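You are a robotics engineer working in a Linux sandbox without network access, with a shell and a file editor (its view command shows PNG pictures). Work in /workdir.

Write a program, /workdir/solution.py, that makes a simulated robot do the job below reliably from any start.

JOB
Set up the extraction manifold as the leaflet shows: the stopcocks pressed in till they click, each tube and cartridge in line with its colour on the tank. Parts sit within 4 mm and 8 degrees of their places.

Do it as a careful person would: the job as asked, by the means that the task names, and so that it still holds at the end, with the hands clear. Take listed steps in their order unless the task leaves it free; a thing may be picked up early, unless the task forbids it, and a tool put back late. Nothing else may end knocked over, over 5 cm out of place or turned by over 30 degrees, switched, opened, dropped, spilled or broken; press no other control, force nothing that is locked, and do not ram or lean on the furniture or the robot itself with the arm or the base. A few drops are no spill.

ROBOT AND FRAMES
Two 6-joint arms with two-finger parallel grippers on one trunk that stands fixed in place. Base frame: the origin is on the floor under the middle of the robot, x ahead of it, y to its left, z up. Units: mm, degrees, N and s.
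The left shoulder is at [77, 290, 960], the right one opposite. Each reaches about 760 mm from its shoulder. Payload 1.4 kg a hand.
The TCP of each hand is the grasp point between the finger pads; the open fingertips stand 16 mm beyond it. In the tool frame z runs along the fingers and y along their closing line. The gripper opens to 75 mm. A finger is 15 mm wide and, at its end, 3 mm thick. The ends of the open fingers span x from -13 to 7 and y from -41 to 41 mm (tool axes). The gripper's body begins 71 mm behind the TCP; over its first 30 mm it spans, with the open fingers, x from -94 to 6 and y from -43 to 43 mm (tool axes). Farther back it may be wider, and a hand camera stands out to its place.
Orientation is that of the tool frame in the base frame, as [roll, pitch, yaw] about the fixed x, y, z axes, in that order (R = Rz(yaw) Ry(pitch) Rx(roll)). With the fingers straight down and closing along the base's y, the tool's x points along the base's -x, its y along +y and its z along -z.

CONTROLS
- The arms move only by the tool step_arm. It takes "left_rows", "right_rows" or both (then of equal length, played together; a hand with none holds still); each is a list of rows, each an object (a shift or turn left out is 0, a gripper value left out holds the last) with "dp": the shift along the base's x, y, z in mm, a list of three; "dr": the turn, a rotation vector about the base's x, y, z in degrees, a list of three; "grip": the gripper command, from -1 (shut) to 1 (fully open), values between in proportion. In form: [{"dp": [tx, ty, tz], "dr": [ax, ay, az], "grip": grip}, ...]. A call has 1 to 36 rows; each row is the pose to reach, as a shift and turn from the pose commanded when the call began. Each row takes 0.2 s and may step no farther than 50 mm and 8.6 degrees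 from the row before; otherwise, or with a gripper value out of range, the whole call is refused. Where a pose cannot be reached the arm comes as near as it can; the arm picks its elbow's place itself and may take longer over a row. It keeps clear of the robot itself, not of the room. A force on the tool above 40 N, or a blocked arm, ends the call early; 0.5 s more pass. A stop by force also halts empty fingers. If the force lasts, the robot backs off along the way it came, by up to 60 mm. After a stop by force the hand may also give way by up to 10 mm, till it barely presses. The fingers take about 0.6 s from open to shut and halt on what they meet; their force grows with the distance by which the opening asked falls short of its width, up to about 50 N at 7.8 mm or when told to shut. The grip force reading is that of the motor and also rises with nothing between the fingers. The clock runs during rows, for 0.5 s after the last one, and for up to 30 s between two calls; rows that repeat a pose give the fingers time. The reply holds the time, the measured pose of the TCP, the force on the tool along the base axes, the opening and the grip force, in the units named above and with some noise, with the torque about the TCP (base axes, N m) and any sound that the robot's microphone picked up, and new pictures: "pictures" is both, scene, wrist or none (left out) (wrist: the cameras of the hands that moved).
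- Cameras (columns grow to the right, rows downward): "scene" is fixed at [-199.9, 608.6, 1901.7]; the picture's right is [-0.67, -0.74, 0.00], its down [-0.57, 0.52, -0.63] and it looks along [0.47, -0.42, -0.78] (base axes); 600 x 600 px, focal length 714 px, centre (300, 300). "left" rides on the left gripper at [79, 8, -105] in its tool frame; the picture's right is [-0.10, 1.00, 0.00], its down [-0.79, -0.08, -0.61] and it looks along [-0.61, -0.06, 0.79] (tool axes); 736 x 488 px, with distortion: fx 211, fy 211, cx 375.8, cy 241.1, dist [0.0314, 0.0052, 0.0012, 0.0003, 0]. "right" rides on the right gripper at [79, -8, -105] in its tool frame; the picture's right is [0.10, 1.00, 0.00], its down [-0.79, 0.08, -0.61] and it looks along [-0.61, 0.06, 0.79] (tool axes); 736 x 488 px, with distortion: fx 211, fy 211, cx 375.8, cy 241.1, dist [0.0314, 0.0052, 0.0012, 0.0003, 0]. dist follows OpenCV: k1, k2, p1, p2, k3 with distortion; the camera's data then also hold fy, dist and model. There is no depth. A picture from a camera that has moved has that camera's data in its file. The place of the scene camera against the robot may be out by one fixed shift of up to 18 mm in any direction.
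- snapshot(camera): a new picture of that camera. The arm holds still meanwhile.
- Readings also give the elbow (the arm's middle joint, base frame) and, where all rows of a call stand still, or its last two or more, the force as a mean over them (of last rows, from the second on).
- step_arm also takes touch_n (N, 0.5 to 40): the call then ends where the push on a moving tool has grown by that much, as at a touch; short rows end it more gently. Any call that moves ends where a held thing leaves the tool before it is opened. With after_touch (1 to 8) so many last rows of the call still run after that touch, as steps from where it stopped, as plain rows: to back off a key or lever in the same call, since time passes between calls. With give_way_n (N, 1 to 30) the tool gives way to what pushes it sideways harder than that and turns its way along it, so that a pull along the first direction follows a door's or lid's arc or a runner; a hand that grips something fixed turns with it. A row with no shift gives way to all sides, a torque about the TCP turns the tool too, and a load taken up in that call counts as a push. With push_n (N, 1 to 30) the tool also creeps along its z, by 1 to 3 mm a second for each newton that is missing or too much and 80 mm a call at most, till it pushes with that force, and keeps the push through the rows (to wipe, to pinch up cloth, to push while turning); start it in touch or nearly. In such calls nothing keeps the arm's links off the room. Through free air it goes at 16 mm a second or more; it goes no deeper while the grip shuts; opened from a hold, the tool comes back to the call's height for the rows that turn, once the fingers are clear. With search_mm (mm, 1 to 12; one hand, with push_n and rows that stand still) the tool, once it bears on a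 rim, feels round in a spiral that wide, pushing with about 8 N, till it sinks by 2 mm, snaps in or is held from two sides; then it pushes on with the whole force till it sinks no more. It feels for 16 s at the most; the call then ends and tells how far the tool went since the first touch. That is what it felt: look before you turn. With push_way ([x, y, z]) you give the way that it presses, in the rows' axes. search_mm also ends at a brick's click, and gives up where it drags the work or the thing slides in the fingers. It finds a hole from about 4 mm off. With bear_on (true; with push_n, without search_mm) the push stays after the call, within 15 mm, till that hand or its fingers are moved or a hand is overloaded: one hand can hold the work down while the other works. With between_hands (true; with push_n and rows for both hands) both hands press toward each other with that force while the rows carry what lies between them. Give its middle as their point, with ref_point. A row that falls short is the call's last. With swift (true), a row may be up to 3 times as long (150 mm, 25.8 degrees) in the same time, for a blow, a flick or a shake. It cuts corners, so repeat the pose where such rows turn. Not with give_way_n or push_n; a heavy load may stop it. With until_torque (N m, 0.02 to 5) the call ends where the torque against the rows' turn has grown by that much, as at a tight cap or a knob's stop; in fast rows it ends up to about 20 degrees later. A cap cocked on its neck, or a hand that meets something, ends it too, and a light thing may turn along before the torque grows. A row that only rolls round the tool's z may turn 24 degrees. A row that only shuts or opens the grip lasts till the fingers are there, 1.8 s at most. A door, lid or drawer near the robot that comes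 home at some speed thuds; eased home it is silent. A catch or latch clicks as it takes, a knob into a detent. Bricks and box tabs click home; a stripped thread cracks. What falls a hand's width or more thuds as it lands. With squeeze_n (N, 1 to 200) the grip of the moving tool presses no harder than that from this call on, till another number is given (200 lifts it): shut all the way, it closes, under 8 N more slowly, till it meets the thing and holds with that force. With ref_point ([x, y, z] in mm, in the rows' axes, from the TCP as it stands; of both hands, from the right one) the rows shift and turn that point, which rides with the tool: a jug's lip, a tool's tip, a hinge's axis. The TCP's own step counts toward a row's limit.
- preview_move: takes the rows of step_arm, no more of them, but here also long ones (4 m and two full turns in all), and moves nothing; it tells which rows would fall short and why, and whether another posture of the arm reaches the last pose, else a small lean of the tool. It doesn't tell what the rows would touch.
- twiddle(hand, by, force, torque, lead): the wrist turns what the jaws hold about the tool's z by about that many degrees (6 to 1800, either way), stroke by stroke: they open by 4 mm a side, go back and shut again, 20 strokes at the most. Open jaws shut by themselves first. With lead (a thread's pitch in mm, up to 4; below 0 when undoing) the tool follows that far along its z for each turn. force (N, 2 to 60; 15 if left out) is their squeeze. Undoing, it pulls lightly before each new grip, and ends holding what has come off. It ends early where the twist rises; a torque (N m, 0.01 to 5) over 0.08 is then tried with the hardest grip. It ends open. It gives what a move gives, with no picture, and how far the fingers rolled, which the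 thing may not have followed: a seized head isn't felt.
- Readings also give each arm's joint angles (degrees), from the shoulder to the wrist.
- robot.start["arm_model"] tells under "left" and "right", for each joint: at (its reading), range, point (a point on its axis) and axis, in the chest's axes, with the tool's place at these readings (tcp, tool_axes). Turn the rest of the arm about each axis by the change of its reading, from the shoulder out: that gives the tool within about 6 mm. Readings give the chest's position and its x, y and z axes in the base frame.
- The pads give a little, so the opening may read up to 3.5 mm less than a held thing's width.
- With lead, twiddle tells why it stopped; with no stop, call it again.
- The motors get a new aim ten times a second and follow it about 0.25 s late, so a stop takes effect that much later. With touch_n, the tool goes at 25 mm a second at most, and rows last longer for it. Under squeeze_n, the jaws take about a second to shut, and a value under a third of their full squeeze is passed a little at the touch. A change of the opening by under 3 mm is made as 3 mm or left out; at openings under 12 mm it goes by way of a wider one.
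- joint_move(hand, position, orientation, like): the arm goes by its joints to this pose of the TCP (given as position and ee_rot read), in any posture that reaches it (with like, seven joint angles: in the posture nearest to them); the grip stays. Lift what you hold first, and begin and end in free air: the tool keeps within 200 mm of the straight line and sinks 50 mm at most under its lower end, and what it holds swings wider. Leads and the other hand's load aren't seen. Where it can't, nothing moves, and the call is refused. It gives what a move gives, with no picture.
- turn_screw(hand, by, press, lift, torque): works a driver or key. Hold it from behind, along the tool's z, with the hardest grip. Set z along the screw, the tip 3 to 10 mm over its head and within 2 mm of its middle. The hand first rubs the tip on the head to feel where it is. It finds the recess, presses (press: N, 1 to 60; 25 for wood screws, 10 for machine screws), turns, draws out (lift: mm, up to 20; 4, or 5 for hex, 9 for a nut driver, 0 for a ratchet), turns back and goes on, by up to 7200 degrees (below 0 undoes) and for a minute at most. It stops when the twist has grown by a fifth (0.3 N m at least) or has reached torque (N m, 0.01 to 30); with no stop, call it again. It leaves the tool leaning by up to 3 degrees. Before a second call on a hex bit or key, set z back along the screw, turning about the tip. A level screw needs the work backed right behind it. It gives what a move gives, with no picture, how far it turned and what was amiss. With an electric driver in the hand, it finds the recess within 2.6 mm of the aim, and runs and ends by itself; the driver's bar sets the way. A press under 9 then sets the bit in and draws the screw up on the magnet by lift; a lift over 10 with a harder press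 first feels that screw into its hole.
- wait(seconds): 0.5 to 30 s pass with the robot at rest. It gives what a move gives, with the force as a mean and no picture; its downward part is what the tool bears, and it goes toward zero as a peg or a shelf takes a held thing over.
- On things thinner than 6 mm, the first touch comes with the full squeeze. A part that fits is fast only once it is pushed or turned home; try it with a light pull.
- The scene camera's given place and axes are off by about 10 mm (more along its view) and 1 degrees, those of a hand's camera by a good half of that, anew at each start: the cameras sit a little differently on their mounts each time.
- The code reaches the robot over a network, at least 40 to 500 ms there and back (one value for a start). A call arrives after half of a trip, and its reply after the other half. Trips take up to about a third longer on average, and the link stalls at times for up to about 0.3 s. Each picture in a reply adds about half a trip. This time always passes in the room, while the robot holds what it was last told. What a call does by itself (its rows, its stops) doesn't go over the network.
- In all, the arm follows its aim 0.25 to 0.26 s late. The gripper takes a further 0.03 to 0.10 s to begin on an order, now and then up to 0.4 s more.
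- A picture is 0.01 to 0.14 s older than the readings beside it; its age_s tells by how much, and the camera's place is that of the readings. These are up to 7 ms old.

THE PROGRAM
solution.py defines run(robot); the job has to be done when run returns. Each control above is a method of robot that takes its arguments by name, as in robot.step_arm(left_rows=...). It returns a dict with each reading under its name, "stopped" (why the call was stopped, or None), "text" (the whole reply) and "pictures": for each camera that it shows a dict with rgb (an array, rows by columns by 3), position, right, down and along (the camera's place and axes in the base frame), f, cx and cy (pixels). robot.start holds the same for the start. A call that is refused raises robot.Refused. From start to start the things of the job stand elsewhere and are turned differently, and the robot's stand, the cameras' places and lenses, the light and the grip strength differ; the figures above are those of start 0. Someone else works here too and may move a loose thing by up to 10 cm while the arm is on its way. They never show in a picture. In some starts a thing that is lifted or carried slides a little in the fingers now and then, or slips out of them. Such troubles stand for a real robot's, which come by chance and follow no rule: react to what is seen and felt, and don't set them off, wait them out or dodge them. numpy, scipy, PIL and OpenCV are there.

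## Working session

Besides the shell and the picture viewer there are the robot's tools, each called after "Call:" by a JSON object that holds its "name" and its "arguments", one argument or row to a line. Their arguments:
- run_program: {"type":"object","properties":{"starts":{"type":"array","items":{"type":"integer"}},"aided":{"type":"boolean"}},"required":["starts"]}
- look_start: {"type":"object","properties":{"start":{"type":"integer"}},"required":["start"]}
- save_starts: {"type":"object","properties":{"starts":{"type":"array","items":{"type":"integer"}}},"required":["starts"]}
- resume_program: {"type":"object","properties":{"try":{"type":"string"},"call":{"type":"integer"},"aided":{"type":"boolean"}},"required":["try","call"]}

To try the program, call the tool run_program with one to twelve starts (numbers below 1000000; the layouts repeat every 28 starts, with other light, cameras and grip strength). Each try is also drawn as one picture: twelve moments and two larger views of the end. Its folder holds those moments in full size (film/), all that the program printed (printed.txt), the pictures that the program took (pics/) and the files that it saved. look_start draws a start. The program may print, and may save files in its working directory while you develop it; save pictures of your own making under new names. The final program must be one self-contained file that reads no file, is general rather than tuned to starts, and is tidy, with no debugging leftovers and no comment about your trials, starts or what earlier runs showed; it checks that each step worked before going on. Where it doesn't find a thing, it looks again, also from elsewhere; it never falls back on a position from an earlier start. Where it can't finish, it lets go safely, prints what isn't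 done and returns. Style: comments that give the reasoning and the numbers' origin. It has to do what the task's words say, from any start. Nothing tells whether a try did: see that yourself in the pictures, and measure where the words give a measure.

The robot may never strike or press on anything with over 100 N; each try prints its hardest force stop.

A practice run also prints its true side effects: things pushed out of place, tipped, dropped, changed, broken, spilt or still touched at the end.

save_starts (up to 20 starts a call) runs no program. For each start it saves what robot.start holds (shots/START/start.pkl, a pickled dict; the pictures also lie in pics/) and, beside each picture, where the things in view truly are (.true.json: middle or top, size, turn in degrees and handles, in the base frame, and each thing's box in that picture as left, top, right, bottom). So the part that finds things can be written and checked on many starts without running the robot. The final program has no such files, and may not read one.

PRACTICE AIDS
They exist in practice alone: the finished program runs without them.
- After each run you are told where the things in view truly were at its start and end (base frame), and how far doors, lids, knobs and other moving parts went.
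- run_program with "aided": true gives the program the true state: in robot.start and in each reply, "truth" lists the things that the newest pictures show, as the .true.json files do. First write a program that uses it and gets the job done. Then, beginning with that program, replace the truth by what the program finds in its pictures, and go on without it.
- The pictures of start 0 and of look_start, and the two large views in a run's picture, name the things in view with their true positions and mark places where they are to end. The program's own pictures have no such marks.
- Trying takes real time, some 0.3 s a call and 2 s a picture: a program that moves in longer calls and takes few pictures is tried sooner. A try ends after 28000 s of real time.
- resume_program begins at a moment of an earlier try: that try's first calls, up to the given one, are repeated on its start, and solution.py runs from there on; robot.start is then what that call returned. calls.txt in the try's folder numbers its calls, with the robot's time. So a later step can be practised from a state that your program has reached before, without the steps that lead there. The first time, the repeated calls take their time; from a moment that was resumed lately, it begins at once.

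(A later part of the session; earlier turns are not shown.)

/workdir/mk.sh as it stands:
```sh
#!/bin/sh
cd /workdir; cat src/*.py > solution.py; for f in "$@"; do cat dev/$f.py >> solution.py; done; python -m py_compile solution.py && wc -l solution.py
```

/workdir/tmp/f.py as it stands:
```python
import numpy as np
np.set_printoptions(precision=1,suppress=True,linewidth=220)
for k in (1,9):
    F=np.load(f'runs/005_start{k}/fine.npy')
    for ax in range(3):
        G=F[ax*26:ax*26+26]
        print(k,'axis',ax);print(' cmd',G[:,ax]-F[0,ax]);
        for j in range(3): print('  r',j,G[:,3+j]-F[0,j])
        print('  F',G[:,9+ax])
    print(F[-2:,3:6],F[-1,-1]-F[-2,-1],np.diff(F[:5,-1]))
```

```bash
cd /workdir && cat src/f_job.py
```

```text
# ---------------------------------------------------------------- the job

class Seat:
    """A place for a part, on a base or (with none) on the table."""

    def __init__(self, base, local, entry, port=None, falls=(0,)):
        self.base, self.local = base, local
        self.port = port        # which of the tank's labels tells the colour that belongs here
        self.entry = entry      # how far above it the part first meets what takes it
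        self.falls = falls      # how far above it the part may be let go

    def pose(self):
        return self.base.pose() @ self.local if self.base else self.local


class Part(Thing):
    """A thing to be put in. It is gripped on an upright round piece of it."""

    def __init__(self, world, name, shape, girth, height, depth, play=0.2, mass=0.0, twist=0.02):
        super().__init__(world, name, shape, play)
        self.girth = girth      # the diameter of the gripped piece
        self.height = height    # where the tool's axis crosses the part's
        self.depth = depth      # how far beyond the TCP that is
        self.mass = mass
        self.twist = twist      # by how many degrees the fingers may turn it as they close or open
        self.keyed = twist > 1  # whether that turn shows, and so matters
        self.home = self.seat = None    # where it was taken from, and where it is to go
        self.fall = 0           # how far above its seat it is to be let go
        self.clicked = False

    def grasp(self, heading, tilt):
        """The tool in the part's frame."""
        return hand_pose(self.height * Z, heading, tilt) @ pose(-self.depth * Z)

    def slips(self):
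        """Its steps in the fingers, in its own axes: a mm down, a mm forward, a degree about the closing line."""
        tool = inverse(self.pose()) @ self.parent.pose()
        across, down = tool[:3, 1], -self.pose()[2, :3]
        return np.array([np.r_[down, 0, 0, 0], np.r_[np.cross(down, across), 0, 0, 0],
                         np.r_[np.cross(apply(tool, self.depth * Z), np.radians(across)), across]])

    def slacken(self, swing, forward=0.2):
        """Allows for a small slip in the fingers, and for a swing by that many degrees."""
        slips = self.slips() * np.array([[1], [forward], [swing]])
        self.belief.cov[self.slot, self.slot] += slips.T @ slips
        self.loosen([0.15, 0.15, 0.1, 0.15, 0.15, 0.2 * self.keyed])

    def pass_to(self, hand, T):
        """Notes that it has been gripped at T. The pads centre it between them and set it square to their closing line."""
        gripped = inverse(hand.pose()) @ T @ pose(self.height * Z)
        axis = gripped[:3, 2]
        gripped = moved(gripped, np.r_[-gripped[1, 3] * Y, np.degrees(np.cross(axis, axis * (1, 0, 1)))])
        self.put(hand, gripped @ pose(-self.height * Z), [0.3, 0.3, 0.3, 0.4, 0.4, self.twist])
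        self.slacken(1.5, 0.8)

    def lose(self):
        """It may also have dropped into its seat, or back to where it was taken from."""
        super().lose()
        sigmas = [0.5, 0.5, 2, 1, 1, self.twist] if self.small else [12, 12, 8, 4, 3, 8]
        for seat in (self.home, self.seat):
            if seat and seat.base and norm((seat.pose() - self.local)[:2, 3]) < 30:
                self.whereabouts.insert(0, (seat.base, seat.local, sigmas))


# Where a hand looks from, as x, y and z from a spot on the table, heading and tilt; y and heading count outward.
VIEWS = [(-115, 0, 230, 0, 20), (-90, 90, 190, 15, 15), (-90, -170, 200, -30, 30), (-40, -40, 190, 15, 35),
         (-130, -50, 280, 0, 15), (-110, -150, 280, 0, 30), (-110, 120, 260, 0, 30), (10, 30, 260, 0, 25)]


class Job:
    def __init__(self, robot):
        world = self.world = World()
        self.left, self.right = self.hands = [Hand(robot, world, name) for name in ("left", "right")]
        self.left.other, self.right.other = self.right, self.left
        self.tank = Thing(world, "tank", tank_shape(), 0.4)
        self.tube_board = Thing(world, "tube board", tube_board_shape(), 0.1)
        self.cartridge_board = Thing(world, "cartridge board", cartridge_board_shape(), 0.1)
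        self.rack = Part(world, "rack", rack_shape(), 13.8, 100, 3, 0.8, 0.15, 2)
        self.lid = Part(world, "lid", lid_shape(), 23.8, 55, 0, 1.0, 0.25, 2)
        self.tubes = [Part(world, "tube", tube_shape(), 16, 93, 11) for _ in SLOTS]
        self.stopcocks = [Part(world, "stopcock", stopcock_shape(), 12.4, 26, 7, twist=12) for _ in SLOTS]
        self.cartridges = [Part(world, "cartridge", cartridge_shape(), 19, 63, 5) for _ in SLOTS]
        for parts, board, y, z, entry in ((self.tubes, self.tube_board, 0, 0, 40),
                                          (self.cartridges, self.cartridge_board, 0, 0, 36),
                                          (self.stopcocks, self.cartridge_board, COCK_ROW, COCK_FOOT, COCK_TIP)):
            for part, x in zip(parts, SLOTS):
                part.home, part.found = Seat(board, pose((x, y, MAT + z)), entry), True
                part.put(board, part.home.local, [0.3, 0.3, 0.2, 0.3, 0.3, min(part.twist, 2)])
        # The things lie across the bench, the tank in the middle; the search reaches 160 mm and 40 degrees each way.
        for thing, y, z in ((self.tank, 0, 0), (self.tube_board, 300, 0), (self.lid, 300, MAT),
                            (self.cartridge_board, -300, 0), (self.rack, -300, MAT)):
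            thing.whereabouts = [(None, pose((510, y, TABLE + z), -90 * Z), [80, 80, 0.2, 0.05, 0.05, 20])]

    # ------------------------------------------------------------ finding

    def find(self, hand, things, spot, least=2):
        """Looks over the table round a spot from one place after another. What does not show twice is lost."""
        sightings = dict.fromkeys(things, 0)
        for count, (x, y, z, heading, tilt) in enumerate(VIEWS):
            if count >= least and min(sightings.values()) >= 2:
                break
            view = hand_pose((spot[0] + x, spot[1] + hand.side * y, TABLE + z), hand.side * heading, tilt)[None]
            room = clearance(view, hand.skin(OPEN), self.world.obstacles(hand), 25)
            if hand.slack(view)[0] > hand.SLACK and room[0] >= 25:
                hand.travel(view[0], OPEN)
                if not hand.calibrated:
                    hand.calibrate()
                if hand.calibrated:
                    shares = hand.look(*(thing for thing in things if not (thing.small and thing.found)))
                    for thing in things:
                        sightings[thing] += shares.get(thing, 0) > 0.6
        for thing in things:
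            if sightings[thing] < 2 and thing.found:
                thing.lose()

    def survey(self):
        """Each hand looks over its side of the table and the middle. Four views apiece teach the arm's errors."""
        for hand, things in ((self.right, (self.cartridge_board, self.rack, self.tank)),
                             (self.left, (self.tube_board, self.lid, self.tank))):
            self.find(hand, things, (510, 300 * hand.side), 4)
            self.park(hand)

    def find_lost(self):
        """The nearer hand looks first, then the other one, as far as they are empty."""
        for thing in self.world.things:
            spot = thing.pose()[:2, 3]
            for hand in sorted(self.hands, key=lambda hand: -hand.side * spot[1]):
                if not thing.found and not hand.held:
                    self.park(hand.other)
                    self.find(hand, [thing], spot)
            if not thing.found:
                raise Setback(f"the {thing.name} is not found")

    def look(self, hands, *expected):
        """These hands look. The expected things must show, and no loose thing in view may have left its place."""
        best = {}
        for hand in hands:
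            for thing, share in hand.look().items():
                best[thing] = max(share, best.get(thing, 0))
        loose = [thing for thing in (self.tank, self.rack, self.lid) if thing.parent is None and thing in best]
        # A thing that bears others is borne out by them too.
        gone = [thing for thing in loose if max(best.get(member, 0) for member in self.world.family(thing)) < 0.25]
        gone += [thing for thing in expected if best.get(thing, 0) < (0.25 if thing.small else 0.35)]
        if gone:
            gone[0].lose()
            raise Setback(f"the {gone[0].name} is not where it should be")

    def park(self, hand):
        hand.travel(hand_pose((370, 430 * hand.side, 1000), 0, 30))

    # ------------------------------------------------------------ planning

    def effort(self, hand, part, T, grasps, lift, lean=0, falls=(0,)):
        """For each grasp of the part at T, how awkward it is, and by how much it is best held higher.

        It has to be steered up to `lift` above T, where it may have to lean by that many degrees to be in reach."""
        poses, obstacles = T @ grasps, self.world.obstacles(part, *self.hands)
        low, high, over_rim = (hand.slack(raised(poses, height)) - hand.SLACK
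                               for height in (0, lift, max(lift, TABLE + TANK_RIM + 15 - T[2, 3])))
        reached = (low > 4) & (high > -4.5 * lean) & (over_rim > -60)
        # The steering is steadier the more the elbow is bent, up to some 45 degrees or 30 mm more slack.
        strain = ((30 - high).clip(0, 30) / 10) ** 2 + (over_rim.clip(max=0) / 12) ** 2
        costs = np.full((len(falls), len(poses)), np.inf)
        for cost, fall in zip(costs, falls):
            room = clearance(raised(poses[reached], fall), hand.skin(part.girth + 6), obstacles, 7)
            cost[reached] = np.where(room > 0, 0.3 * (7 - room) ** 2 + 0.4 * fall, np.inf)
        # Near its shoulder, pointing away from it and downward, the arm presses best.
        outward = poses[:, :3, 3] - hand.points[0]
        askew = (heading_of(poses[:, :3, 2]) - heading_of(outward) + 180) % 360 - 180
        posture = (norm(outward, axis=1) / 250) ** 2 + (askew / 30) ** 2 + 5 * (1 + poses[:, 2, 2])
        return costs.min(0) + strain + posture, np.array(falls)[costs.argmin(0)]

    def plan(self, parts, seat):
        """Chooses one of the parts, the hand, the grasp and the fall: in reach at both ends and clear of all around.

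        A round part may arrive turned by any angle, so its frame is turned to make the same grasp hold at both ends."""
        headings, tilts = np.arange(-20, 201, 10.0), np.arange(20, 76, 5.0)
        grasps = parts[0].grasp(*grid(tilts, headings).T[::-1])
        spins = headings[:, None] - headings
        plans = []
        for hand in self.hands:
            at_seat, falls = (v.reshape(len(tilts), 1, -1) for v in
                              self.effort(hand, parts[0], seat.pose(), grasps, seat.entry + 10, 6, seat.falls))
            for part in parts:
                # The steeper the hand, the harder it can press: 25 N at 45 degrees, 35 N at 30. A second press needs that.
                again = part in self.stopcocks and part.parent is seat.base
                at_pick = self.effort(hand, part, part.pose(), grasps, 15 if again else 45)[0].reshape(len(tilts), -1, 1)
                total = at_pick + at_seat + 3 * again * tilts[:, None, None] + np.where(part.keyed & (spins != 0), np.inf, 0)
                t, p, s = np.unravel_index(total.argmin(), total.shape)
                plans.append((total.min(), part, hand, part.grasp(headings[s], tilts[t]), spins[p, s], falls[t, 0, s]))
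        cost, part, hand, grasp, spin, fall = min(plans, key=lambda plan: plan[0])
        if np.isinf(cost):
            raise Setback(f"the {part.name} or its place is out of reach")
        part.seat, part.fall = seat, fall
        return part, hand, grasp, pose(degrees=spin * Z)

    def watch(self, hand, part, grasp, seat):
        """Brings the idle hand's camera to where it sees the part's way in, best at right angles to the other camera."""
        stations = [part.pose()] + [raised(seat.pose(), height) for height in (0, seat.entry + 20)]
        busy = [(shape, T @ grasp) for T in stations for shape in (hand.other.fingers.shape, hand.other.gripper.shape)]
        standing = self.world.obstacles(part, *self.hands)
        place = apply(seat.pose(), (seat.entry + 5) * Z)
        # The place is to lie beside and below the fingers, which fill the middle of the picture.
        distances, sideways, headings, tilts = grid((160, 200, 250, 310), (-0.9, 0, 0.9), range(-60, 16, 15), (20, 35, 50)).T
        spots = distances[:, None] * unit(np.outer(sideways, X) - 0.35 * Y + Z)
        poses = hand_pose((0, 0, 0), hand.side * headings, tilts)
        poses[:, :3, 3] = place - np.einsum("nij,nj->ni", poses[:, :3, :3], apply(hand.lens, spots))
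        cameras = poses @ hand.lens
        eyes = cameras[:, :3, 3]
        other_sight = unit((place - (seat.pose() @ grasp @ hand.other.lens)[:3, 3])[:2])
        costs = distances / 60 + 3 * (unit((place - eyes)[:, :2]) @ other_sight) ** 2
        for shape, T in standing + busy[-2:]:
            costs += 3 * shape.hides(apply(inverse(T), place), apply(inverse(T), eyes), np.zeros(len(eyes)))
        if seat.base is self.tank:
            # The glass does not show, so the labels have to: inside the picture, and from the front.
            labels = apply(inverse(cameras) @ self.tank.pose(), grid(PORTS, [LABEL_Y], [LABEL_Z]))
            facing = (unit(labels) * (inverse(cameras) @ self.tank.pose())[:, None, :3, 1]).sum(2)
            costs -= 8 * ((np.abs(labels[..., :2]) < labels[..., 2:] * (1.5, 0.95)).all(2) * facing.clip(0, 0.7)).mean(1)
        # The hand keeps short of the leaflet behind the tank, above the tank's rim, and to its own side.
        x, y, z = poses[:, :3, 3].T
        free = (x < place[0] + 30) & (z > TABLE + TANK_RIM + 20) & (hand.side * (y - place[1]) > 50)
        free &= hand.slack(poses) > hand.SLACK
        obstacles = standing + busy + [(part.shape, T) for T in stations]
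        costs[~free] = np.inf
        costs[free] += 30 - clearance(poses[free], hand.skin(hand.width), obstacles, 30)
        if free.any():
            hand.travel(poses[costs.argmin()])
        else:
            self.park(hand)

    # ------------------------------------------------------------ handling a part

    def pick(self, hand, part, grasp, spin):
        hand.travel(raised(part.pose() @ spin @ grasp, 38), part.girth + 14)
        self.look([hand], part)
        if part.seat.port is not None and part.colour() != self.tank.colour(part.seat.port):
            part.seat = None
            raise Setback(f"seen from near, the {part.name} is {COLOUR_NAMES[part.colour()]}, unlike its label")
        hand.settle(raised(part.pose() @ spin @ grasp, 30), 1.5)
        hand.go(raised(part.pose() @ spin @ grasp, 1), 6)
        self.look([hand], part)
        hand.settle(part.pose() @ spin @ grasp, 0.8)
        hand.grip(0)
        if abs(hand.width - part.girth + 1) > 3:
            hand.let_go(part)
            part.lose()
            raise Setback(f"the fingers have missed the {part.name}")
        base, T = part.parent, part.pose() @ spin
        if base is not part.seat.base:
            part.home = Seat(base, inverse(base.pose()) @ T, part.home.entry) if base else Seat(None, T, 10)
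        part.jolt()
        part.pass_to(hand, T)
        hand.look()
        hand.held, hand.load = part, part.mass

    def carry(self, hand, seat):
        part = hand.held
        hand.go(raised(hand.pose(), 45), 6)
        hand.look()
        hand.travel(raised(seat.pose(), seat.entry + 15) @ inverse(part.pose()) @ hand.pose())

    def lower(self, hand, T, entry, end, aside=(0, 0)):
        """Lowers the held part to that height over T, steering it as it goes, unless it comes to bear first.

        Till it has entered, it is aimed aside by so many mm."""
        part, lag, height = hand.held, 0, np.inf
        # A joint that sticks makes up for it at the next step; a lag that lasts is a push, of some 3 N at 6 mm.
        while lag < (6 if height < entry + 3 else 10):
            step = difference(T, part.pose())
            height = -step[2]
            if height < end + 0.7:
                break
            if height > entry - 6:
                step[:2] += aside
            # Short steps where it enters and where it lands: each one also takes out some of the miss sideways.
            stride = min(2.5 if height > entry - 5 else np.clip(height - end - 4, 2.5, 12), height - end + 0.3)
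            hand.nudge(part.pose(), np.r_[0.7 * step[:2], -stride, 0.4 * step[3:]])
            lag = max(0, 0.85 * lag + part.pose()[2, 3] - T[2, 3] - height + stride)
        if lag > 3:
            hand.send([np.r_[(lag - 2) * Z, 0, 0, 0]] * 3)
            part.slacken(3)

    def gauge(self, hand, seat):
        """Where the held part is against a seat that it may just have touched."""
        if seat.base:
            seat.base.jolt()
        self.look([hand, hand.other])
        return difference(hand.held.pose(), seat.pose())

    def insert(self, hand, seat, fall, height):
        """Lines the held part up at that height over a seat and lowers it. Returns whether it has gone in.

        Where it lands on the rim, it goes up and aims anew."""
        part = hand.held
        for attempt in range(6):
            for _ in range(5):
                self.look([hand, hand.other])
                step = difference(raised(seat.pose(), height), part.pose())
                if norm(step[:2]) < 1.5 and abs(step[2]) < 3 and norm(step[3:]) < 1.5:
                    break
                hand.nudge(part.pose(), step)
            # Later attempts feel round in a spiral, in case the pictures mislead the same way each time. It widens to
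            # 2 mm for a tip and to 6 mm for the rack or the lid, half as much again as what takes them forgives.
            aside = apply(pose(degrees=137 * attempt * Z), max(attempt - 1, 0) * (0.5 if part.small else 1.5) * X)
            self.lower(hand, seat.pose(), seat.entry, fall + 3, aside[:2])
            miss = self.gauge(hand, seat)
            # A tip has but 0.35 mm of play. The funnel round its hole guides it in once the push outdoes the joints' friction.
            if 5.5 <= miss[2] < seat.entry + 2 < 12 and norm(miss[:2]) < 3.2:
                hand.press(10)
                part.slacken(3)
                miss = self.gauge(hand, seat)
            # A tip that is as low as that, and over the hole, is in it. Beside the hole it would be 4 mm off or more.
            if miss[2] < fall + 5.5 and norm(miss[:2]) < 3.2 and norm(miss[3:]) < 6:
                self.lower(hand, seat.pose(), seat.entry, fall + 0.8)
                return True
            height = seat.entry + 8
            hand.go(raised(hand.pose(), height - miss[2]), 5)
        return False

    def release(self, hand, seat):
        part = hand.held
        hand.held, hand.load = None, 0
        part.put(seat.base, seat.local, [2 * part.play, 2 * part.play, 1, 0.5, 0.5, 1 if part.clicked else part.twist])
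        part.jolt()
        hand.let_go(part)

    def put_back(self, hand):
        """Takes the held part back to where it was. Should that fail, it is set down on whatever is under it."""
        part, home = hand.held, hand.held.home
        try:
            self.park(hand.other)
            self.carry(hand, home)
            if part.small:
                self.watch(hand.other, part, inverse(part.pose()) @ hand.pose(), home)
            self.insert(hand, home, 0, home.entry + 8)
        finally:
            if hand.held:
                T = part.pose()
                self.lower(hand, raised(T, home.pose()[2, 3] - T[2, 3]), 0, 0.8)
                self.release(hand, home)

    # ------------------------------------------------------------ the steps

    def candidates(self, parts, seat):
        """The part that is meant for a seat, or else the free ones that are most like the port's label."""
        free = [part for part in parts if not part.seat]
        if free and seat.port is not None:
            colour = self.tank.colour(seat.port)
            likest = max(free, key=lambda part: unit(part.votes[0])[colour])
            free = [part for part in free if part.colour() == colour] or [likest]
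        return [part for part in parts if part.seat is seat] or free

    def misfit(self, part):
        """How a part misses its seat, if it does. The limits leave a fifth of the job's own for the pictures' errors."""
        if not part.found or not part.seat or part.parent is not part.seat.base:
            return "is not in its place"
        miss = difference(part.pose(), part.seat.pose())
        if norm(miss[:3]) > 3.2 or norm(miss[3:]) > 6.4:
            return f"sits {norm(miss[:3]):.1f} mm and {norm(miss[3:]):.1f} degrees off"

    def flaw(self, part):
        return self.misfit(part) or ("has not clicked" if part in self.stopcocks and not part.clicked else None)

    def set_in(self, parts, seat):
        """One try at a step, from whatever state the last one has left."""
        self.find_lost()
        parts = self.candidates(parts, seat)
        part, hand = parts[0], parts[0].carrier()
        # What has clicked in can be neither shifted nor turned.
        if not self.flaw(part) or part.clicked and not hand:
            return
        inside = part.parent is seat.base
        if hand:
            grasp = inverse(part.pose()) @ hand.pose()
        else:
            part, hand, grasp, spin = self.plan(parts, seat)
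        # The idle hand comes to watch as soon as the busy one is out of its way, and not while their arms would cross.
        crossing = not inside and hand.side * part.pose()[1, 3] < -100
        if inside:
            self.watch(hand.other, part, grasp, seat)
        elif crossing:
            self.park(hand.other)
        if not hand.held:
            self.pick(hand, part, grasp, spin)
        if crossing:
            self.carry(hand, seat)
            self.watch(hand.other, part, grasp, seat)
        elif not inside:
            self.watch(hand.other, part, grasp, seat)
            self.carry(hand, seat)
        # What only sits askew need not come out of its hole to be set right.
        if not part.clicked and not self.insert(hand, seat, part.fall, part.fall + 4 if inside else seat.entry + 8):
            self.put_back(hand)
            raise Setback(f"the {part.name} does not go in")
        if part in self.stopcocks and not part.clicked:
            hand.press(36)
        self.release(hand, seat)
        self.look([hand, hand.other], part)
        if self.flaw(part):
            raise Setback(f"the {part.name} {self.flaw(part)}")

    def inspect(self):
        """Looks once more at all that stands on the tank."""
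        self.park(self.right)
        self.find(self.left, [self.lid] + self.stopcocks + self.cartridges, self.tank.pose()[:2, 3] - 40 * X[:2])

    def persist(self, action, *arguments):
        for tries_left in reversed(range(6)):
            try:
                return action(*arguments)
            except Setback as setback:
                print("Setback:", setback)
                if not tries_left:
                    raise

    def assemble(self):
        """The leaflet's steps. Each row is filled from its far end, so that the hand does not reach over what stands."""
        self.persist(self.survey)
        # Next to the tank's end walls the fingers have no room at full depth; there a tube slides the last bit.
        lower = [([self.rack], Seat(self.tank, pose(TANK_FLOOR * Z), TANK_RIM - TANK_FLOOR, None, (0, 3)))]
        lower += [(self.tubes, Seat(self.rack, pose((x, 0, RACK_FLOOR)), RACK_TOP - RACK_FLOOR, port, (0, 6, 12)))
                  for port, x in enumerate(PORTS)][::-1]
        upper = [([self.lid], Seat(self.tank, pose(LID_SEAT * Z), LID_UNDERSIDE))]
        upper += [(self.stopcocks, Seat(self.lid, pose((x, 0, PORT_TOP - COCK_TIP)), COCK_TIP)) for x in PORTS]
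        # Work on a base may shift it, so the rack is checked again under its tubes, and all on top at the end.
        for step in lower + lower + upper:
            self.persist(self.set_in, *step)
        for port, stopcock in enumerate(sorted(self.stopcocks, key=lambda part: part.seat.local[0, 3])):
            upper.append((self.cartridges, Seat(stopcock, pose((COCK_TOP - CARTRIDGE_TIP) * Z), CARTRIDGE_TIP, port)))
            self.persist(self.set_in, *upper[-1])
        self.persist(self.inspect)
        for step in upper:
            self.persist(self.set_in, *step)

    def finish(self, hand):
        if hand.held:
            self.put_back(hand)
        self.park(hand)

    def report(self):
        for parts in ([self.rack], self.tubes, [self.lid], self.stopcocks, self.cartridges):
            flaws = [flaw for flaw in map(self.flaw, parts) if flaw]
            for flaw in dict.fromkeys(flaws):
                print(f"Not done: {parts[0].name} {flaw} ({flaws.count(flaw)} of {len(parts)})")


def run(robot):
    job = Job(robot)
    for action in (job.assemble, lambda: job.persist(job.finish, job.right), lambda: job.persist(job.finish, job.left)):
        try:
            action()
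        except (Setback, robot.Refused) as trouble:
            print("Given up:", trouble)
    job.report()
```

```bash
cd /workdir && cat dev/debug.py dev/sm.sh && ./mk.sh debug && rm -rf tmp/src_021 && cp -r src tmp/src_021
```

```text
# ======== development hooks
import pickle, time, os, traceback, builtins
np.set_printoptions(precision=1, suppress=True, linewidth=200)
_LOG = open("log.txt", "w"); _N = [0]; _T0 = time.time()
def _p(*w):
    builtins.print(_N[0], *[np.round(x, 1) if isinstance(x, (float, np.floating)) else x for x in w], file=_LOG, flush=True)
def print(*w):
    builtins.print(_N[0], *w); _p("!!", *w)
class _Robot:
    def __init__(s, r): s.r = r; s.start = r.start; s.Refused = r.Refused; s.truth = None; s.calls = []
    def __getattr__(s, n):
        def call(**k):
            rep = getattr(s.r, n)(**k); _N[0] += 1
            if rep.get("truth"): s.truth = rep["truth"]
            extra = {a: b for a, b in rep.items() if not a.startswith(("left_", "right_", "chest", "left joints", "right joints", "stops so", "stopped in")) and a not in ("text", "pictures", "truth", "time_s", "taken") and b}
            if "pictures" not in k or extra:
                h = "left" if "left_rows" in k else "right"; rows = k.get(h + "_rows", [{"dp": [0], "dr": [0]}])
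                _p("   ", n[:4], h[0], len(rows), np.array(rows[-1]["dp"]), np.array(rows[-1]["dr"]), {a: b for a, b in k.items() if "rows" not in a} or "", "->", rep[h + "_position"], "F", rep[h + "_force"], "w", rep[h + "_width"], rep[h + "_finger_force"], ("EXTRA", extra) if extra else "")
            s.calls.append((n, k, {a: b for a, b in rep.items() if a != "pictures"}))
            return rep
        return call
def _draw(W, arm, pic, k=2):
    im = cv2.resize((pic.rgb * 0.9).clip(0, 255).astype(np.uint8), None, fx=k, fy=k, interpolation=cv2.INTER_CUBIC)
    for p in W.outlines(arm.camera()[0], pic, [t for t in W.things if t.known()])[2]:
        cv2.circle(im, tuple(int(round(a)) for a in (p + .5) * k - .5), 1, (255, 0, 255), -1)
    return im[::-1, ::-1, ::-1]
_PLAIN = (int, float, bool, str, np.ndarray, np.floating, np.integer, np.bool_, tuple, type(None))
def _state(W):
    ix = lambda p: None if p is None else W.things.index(p) if isinstance(p, Thing) else p.name
    return dict(mean=W.belief.mean.copy(), cov=W.belief.cov[np.triu_indices(len(W.belief.cov))],
                things=[(ix(t.parent), {k: (v.copy() if isinstance(v, np.ndarray) else v) for k, v in vars(t).items() if k in ("local", "found", "votes", "lying", "clicked", "fall")}) for t in W.things],
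                seats=[{k: (ix(getattr(t, k).base), getattr(t, k).local, getattr(t, k).entry) for k in ("home", "seat") if getattr(t, k, None)} for t in W.things],
                where=[[(ix(p), l, s) for p, l, s in t.whereabouts] for t in W.things],
                arms={t.parent.name: {k: getattr(t.parent, k, None) for k in ("reading", "angles", "width", "load", "greys", "lens", "calibrated", "force")} for t in W.things if t.name == "fingers"})
_picture = Hand.picture
def _picture2(self):
    pic = _picture(self)
    if DEBUG_STATE: st = _state(self.world); st["arm"] = self.name; pickle.dump(st, open("s%04d.pkl" % _N[0], "wb"))
    self._before = self.pose(); self._pic = pic
    return pic
Hand.picture = _picture2
_look = Hand.look
def _look2(self, *a, **k):
    held = self.other.held or self.held
    h0 = held and inverse(held.parent.pose()) @ held.pose()
    raw = {}; absorb = self.world.absorb
    self.world.absorb = lambda *a, **k: (raw.update(absorb(*a, **k)), dict(raw))[1]
    try: shares = _look(self, *a, **k); pic = self._pic
    finally: del self.world.absorb
    by = {}
    for t, v in raw.items(): by.setdefault(t.name[:5] + ("B" if "board" in t.name else "") + ("*" if t is held else ""), []).append(v)
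    _p("  look", self.name[0], "jump", difference(self.pose(), self._before)[:3], " ".join("%s %.2f" % (n, np.median(v)) for n, v in by.items()), "held %s" % difference(inverse(h0) @ inverse(held.parent.pose()) @ held.pose(), np.eye(4)) if held else "")
    if DEBUG_PICS: cv2.imwrite("v%04d.jpg" % _N[0], _draw(self.world, self, pic), [cv2.IMWRITE_JPEG_QUALITY, 75])
    return shares
Hand.look = _look2
def _wrap(cls, name, tell):
    f = getattr(cls, name)
    def g(self, *a, **k):
        r = f(self, *a, **k); _p("*", name, *tell(self, r, *a)); return r
    setattr(cls, name, g)
def _ht(T): return int(round(heading_of(T[:3, 2]))), int(round(np.degrees(np.arccos(-T[2, 2]))))
def _room(job, r, part, seat):
    ob = job.world.obstacles(part, *job.hands); sk = r[0].skin(part.girth + 6)
    return clearance(np.array([part.pose() @ r[2] @ r[1], raised(seat.pose() @ r[1], part.fall)]), sk, ob, 8)
_jump = World.jump
def _jump2(self, arm, pic, things, slot, steps, *a):
    m = self.belief.mean[slot].copy(); r = _jump(self, arm, pic, things, slot, steps, *a)
    if r: _p("  JUMP", arm.name[0], "scene" if slot is arm.rest else things[0].name, self.belief.mean[slot] - m)
    return r
World.jump = _jump2
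_wrap(World, "search", lambda s, r, arm, pic, t, *a: (arm.name[0], t.name, r, t.pose()[:3, 3], heading_of(t.pose()[:3, 0])))
_wrap(Job, "plan", lambda s, r, parts, seat: (r[0].name, s.world.things.index(r[0]), r[1].name, _ht(r[2]), "spin", turn_of(r[3])[2], "fall", r[0].fall, "room", _room(s, r[1:], r[0], seat), "slack", r[1].slack(np.array([r[0].pose() @ r[3] @ r[2], raised(seat.pose() @ r[2], seat.entry + 10)]))))
_wrap(Job, "watch", lambda s, r, hand, *a: (hand.name, hand.pose()[:3, 3], _ht(hand.pose())))
_wrap(Job, "pick", lambda s, r, hand, part, grasp, spin: (part.name, hand.width, difference(part.pose() @ grasp, hand.pose())))
_wrap(Job, "lower", lambda s, r, hand, T, entry, end, *a: (hand.held.name, float(end), difference(hand.held.pose(), T), hand.force))
_wrap(Hand, "press", lambda s, r, most: (s.held.clicked if most > 20 else "feel", max(c[2][s.name + "_force"][2] for c in s.robot.calls[-4:]), s.force))
def _off(s, part): return difference(part.pose(), part.seat.pose()) if part.seat and part.parent is part.seat.base else ""
_wrap(Job, "release", lambda s, r, hand, seat: ("lid", _off(s, s.lid), "rack", _off(s, s.rack), "real %.0f cpu %.0f" % (time.time() - _T0, time.process_time())))
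_wrap(Job, "report", lambda s, r: ["\n     %s %s %s" % (p.name, p.pose()[:3, 3], _off(s, p)) for p in s.world.things if isinstance(p, Part)])
DEBUG_PICS = DEBUG_STATE = True
_run = run
def run(robot):
    r = _Robot(robot)
    try: _run(r)
    except Exception: _p(traceback.format_exc()); builtins.print(traceback.format_exc()[-400:])
    finally:
        pickle.dump(({k: v for k, v in robot.start.items()}, r.calls), open("calls.pkl", "wb")); builtins.print("real %.0f" % (time.time() - _T0))
#!/bin/sh
# summary of runs
for d in "$@"; do f=/workdir/runs/$d/log.txt; echo "== $d calls $(tail -25 $f | grep -o '^[0-9]*' | tail -1) jumps $(grep -c 'JUMP . scene' $f)/$(grep JUMP $f | grep -vc scene) lowers $(grep -c '\* lower .* [0-9]*[3-9]\.0 ' $f) $(grep '\* release' $f | tail -1 | sed 's/.*release//')"; grep '!!\|Traceback\|Error' $f | cut -c1-150; grep EXTRA $f | grep -v "snap\|click" | sed 's/ step.*EXTRA//' | cut -c1-170| head -8; done
1601 solution.py
```

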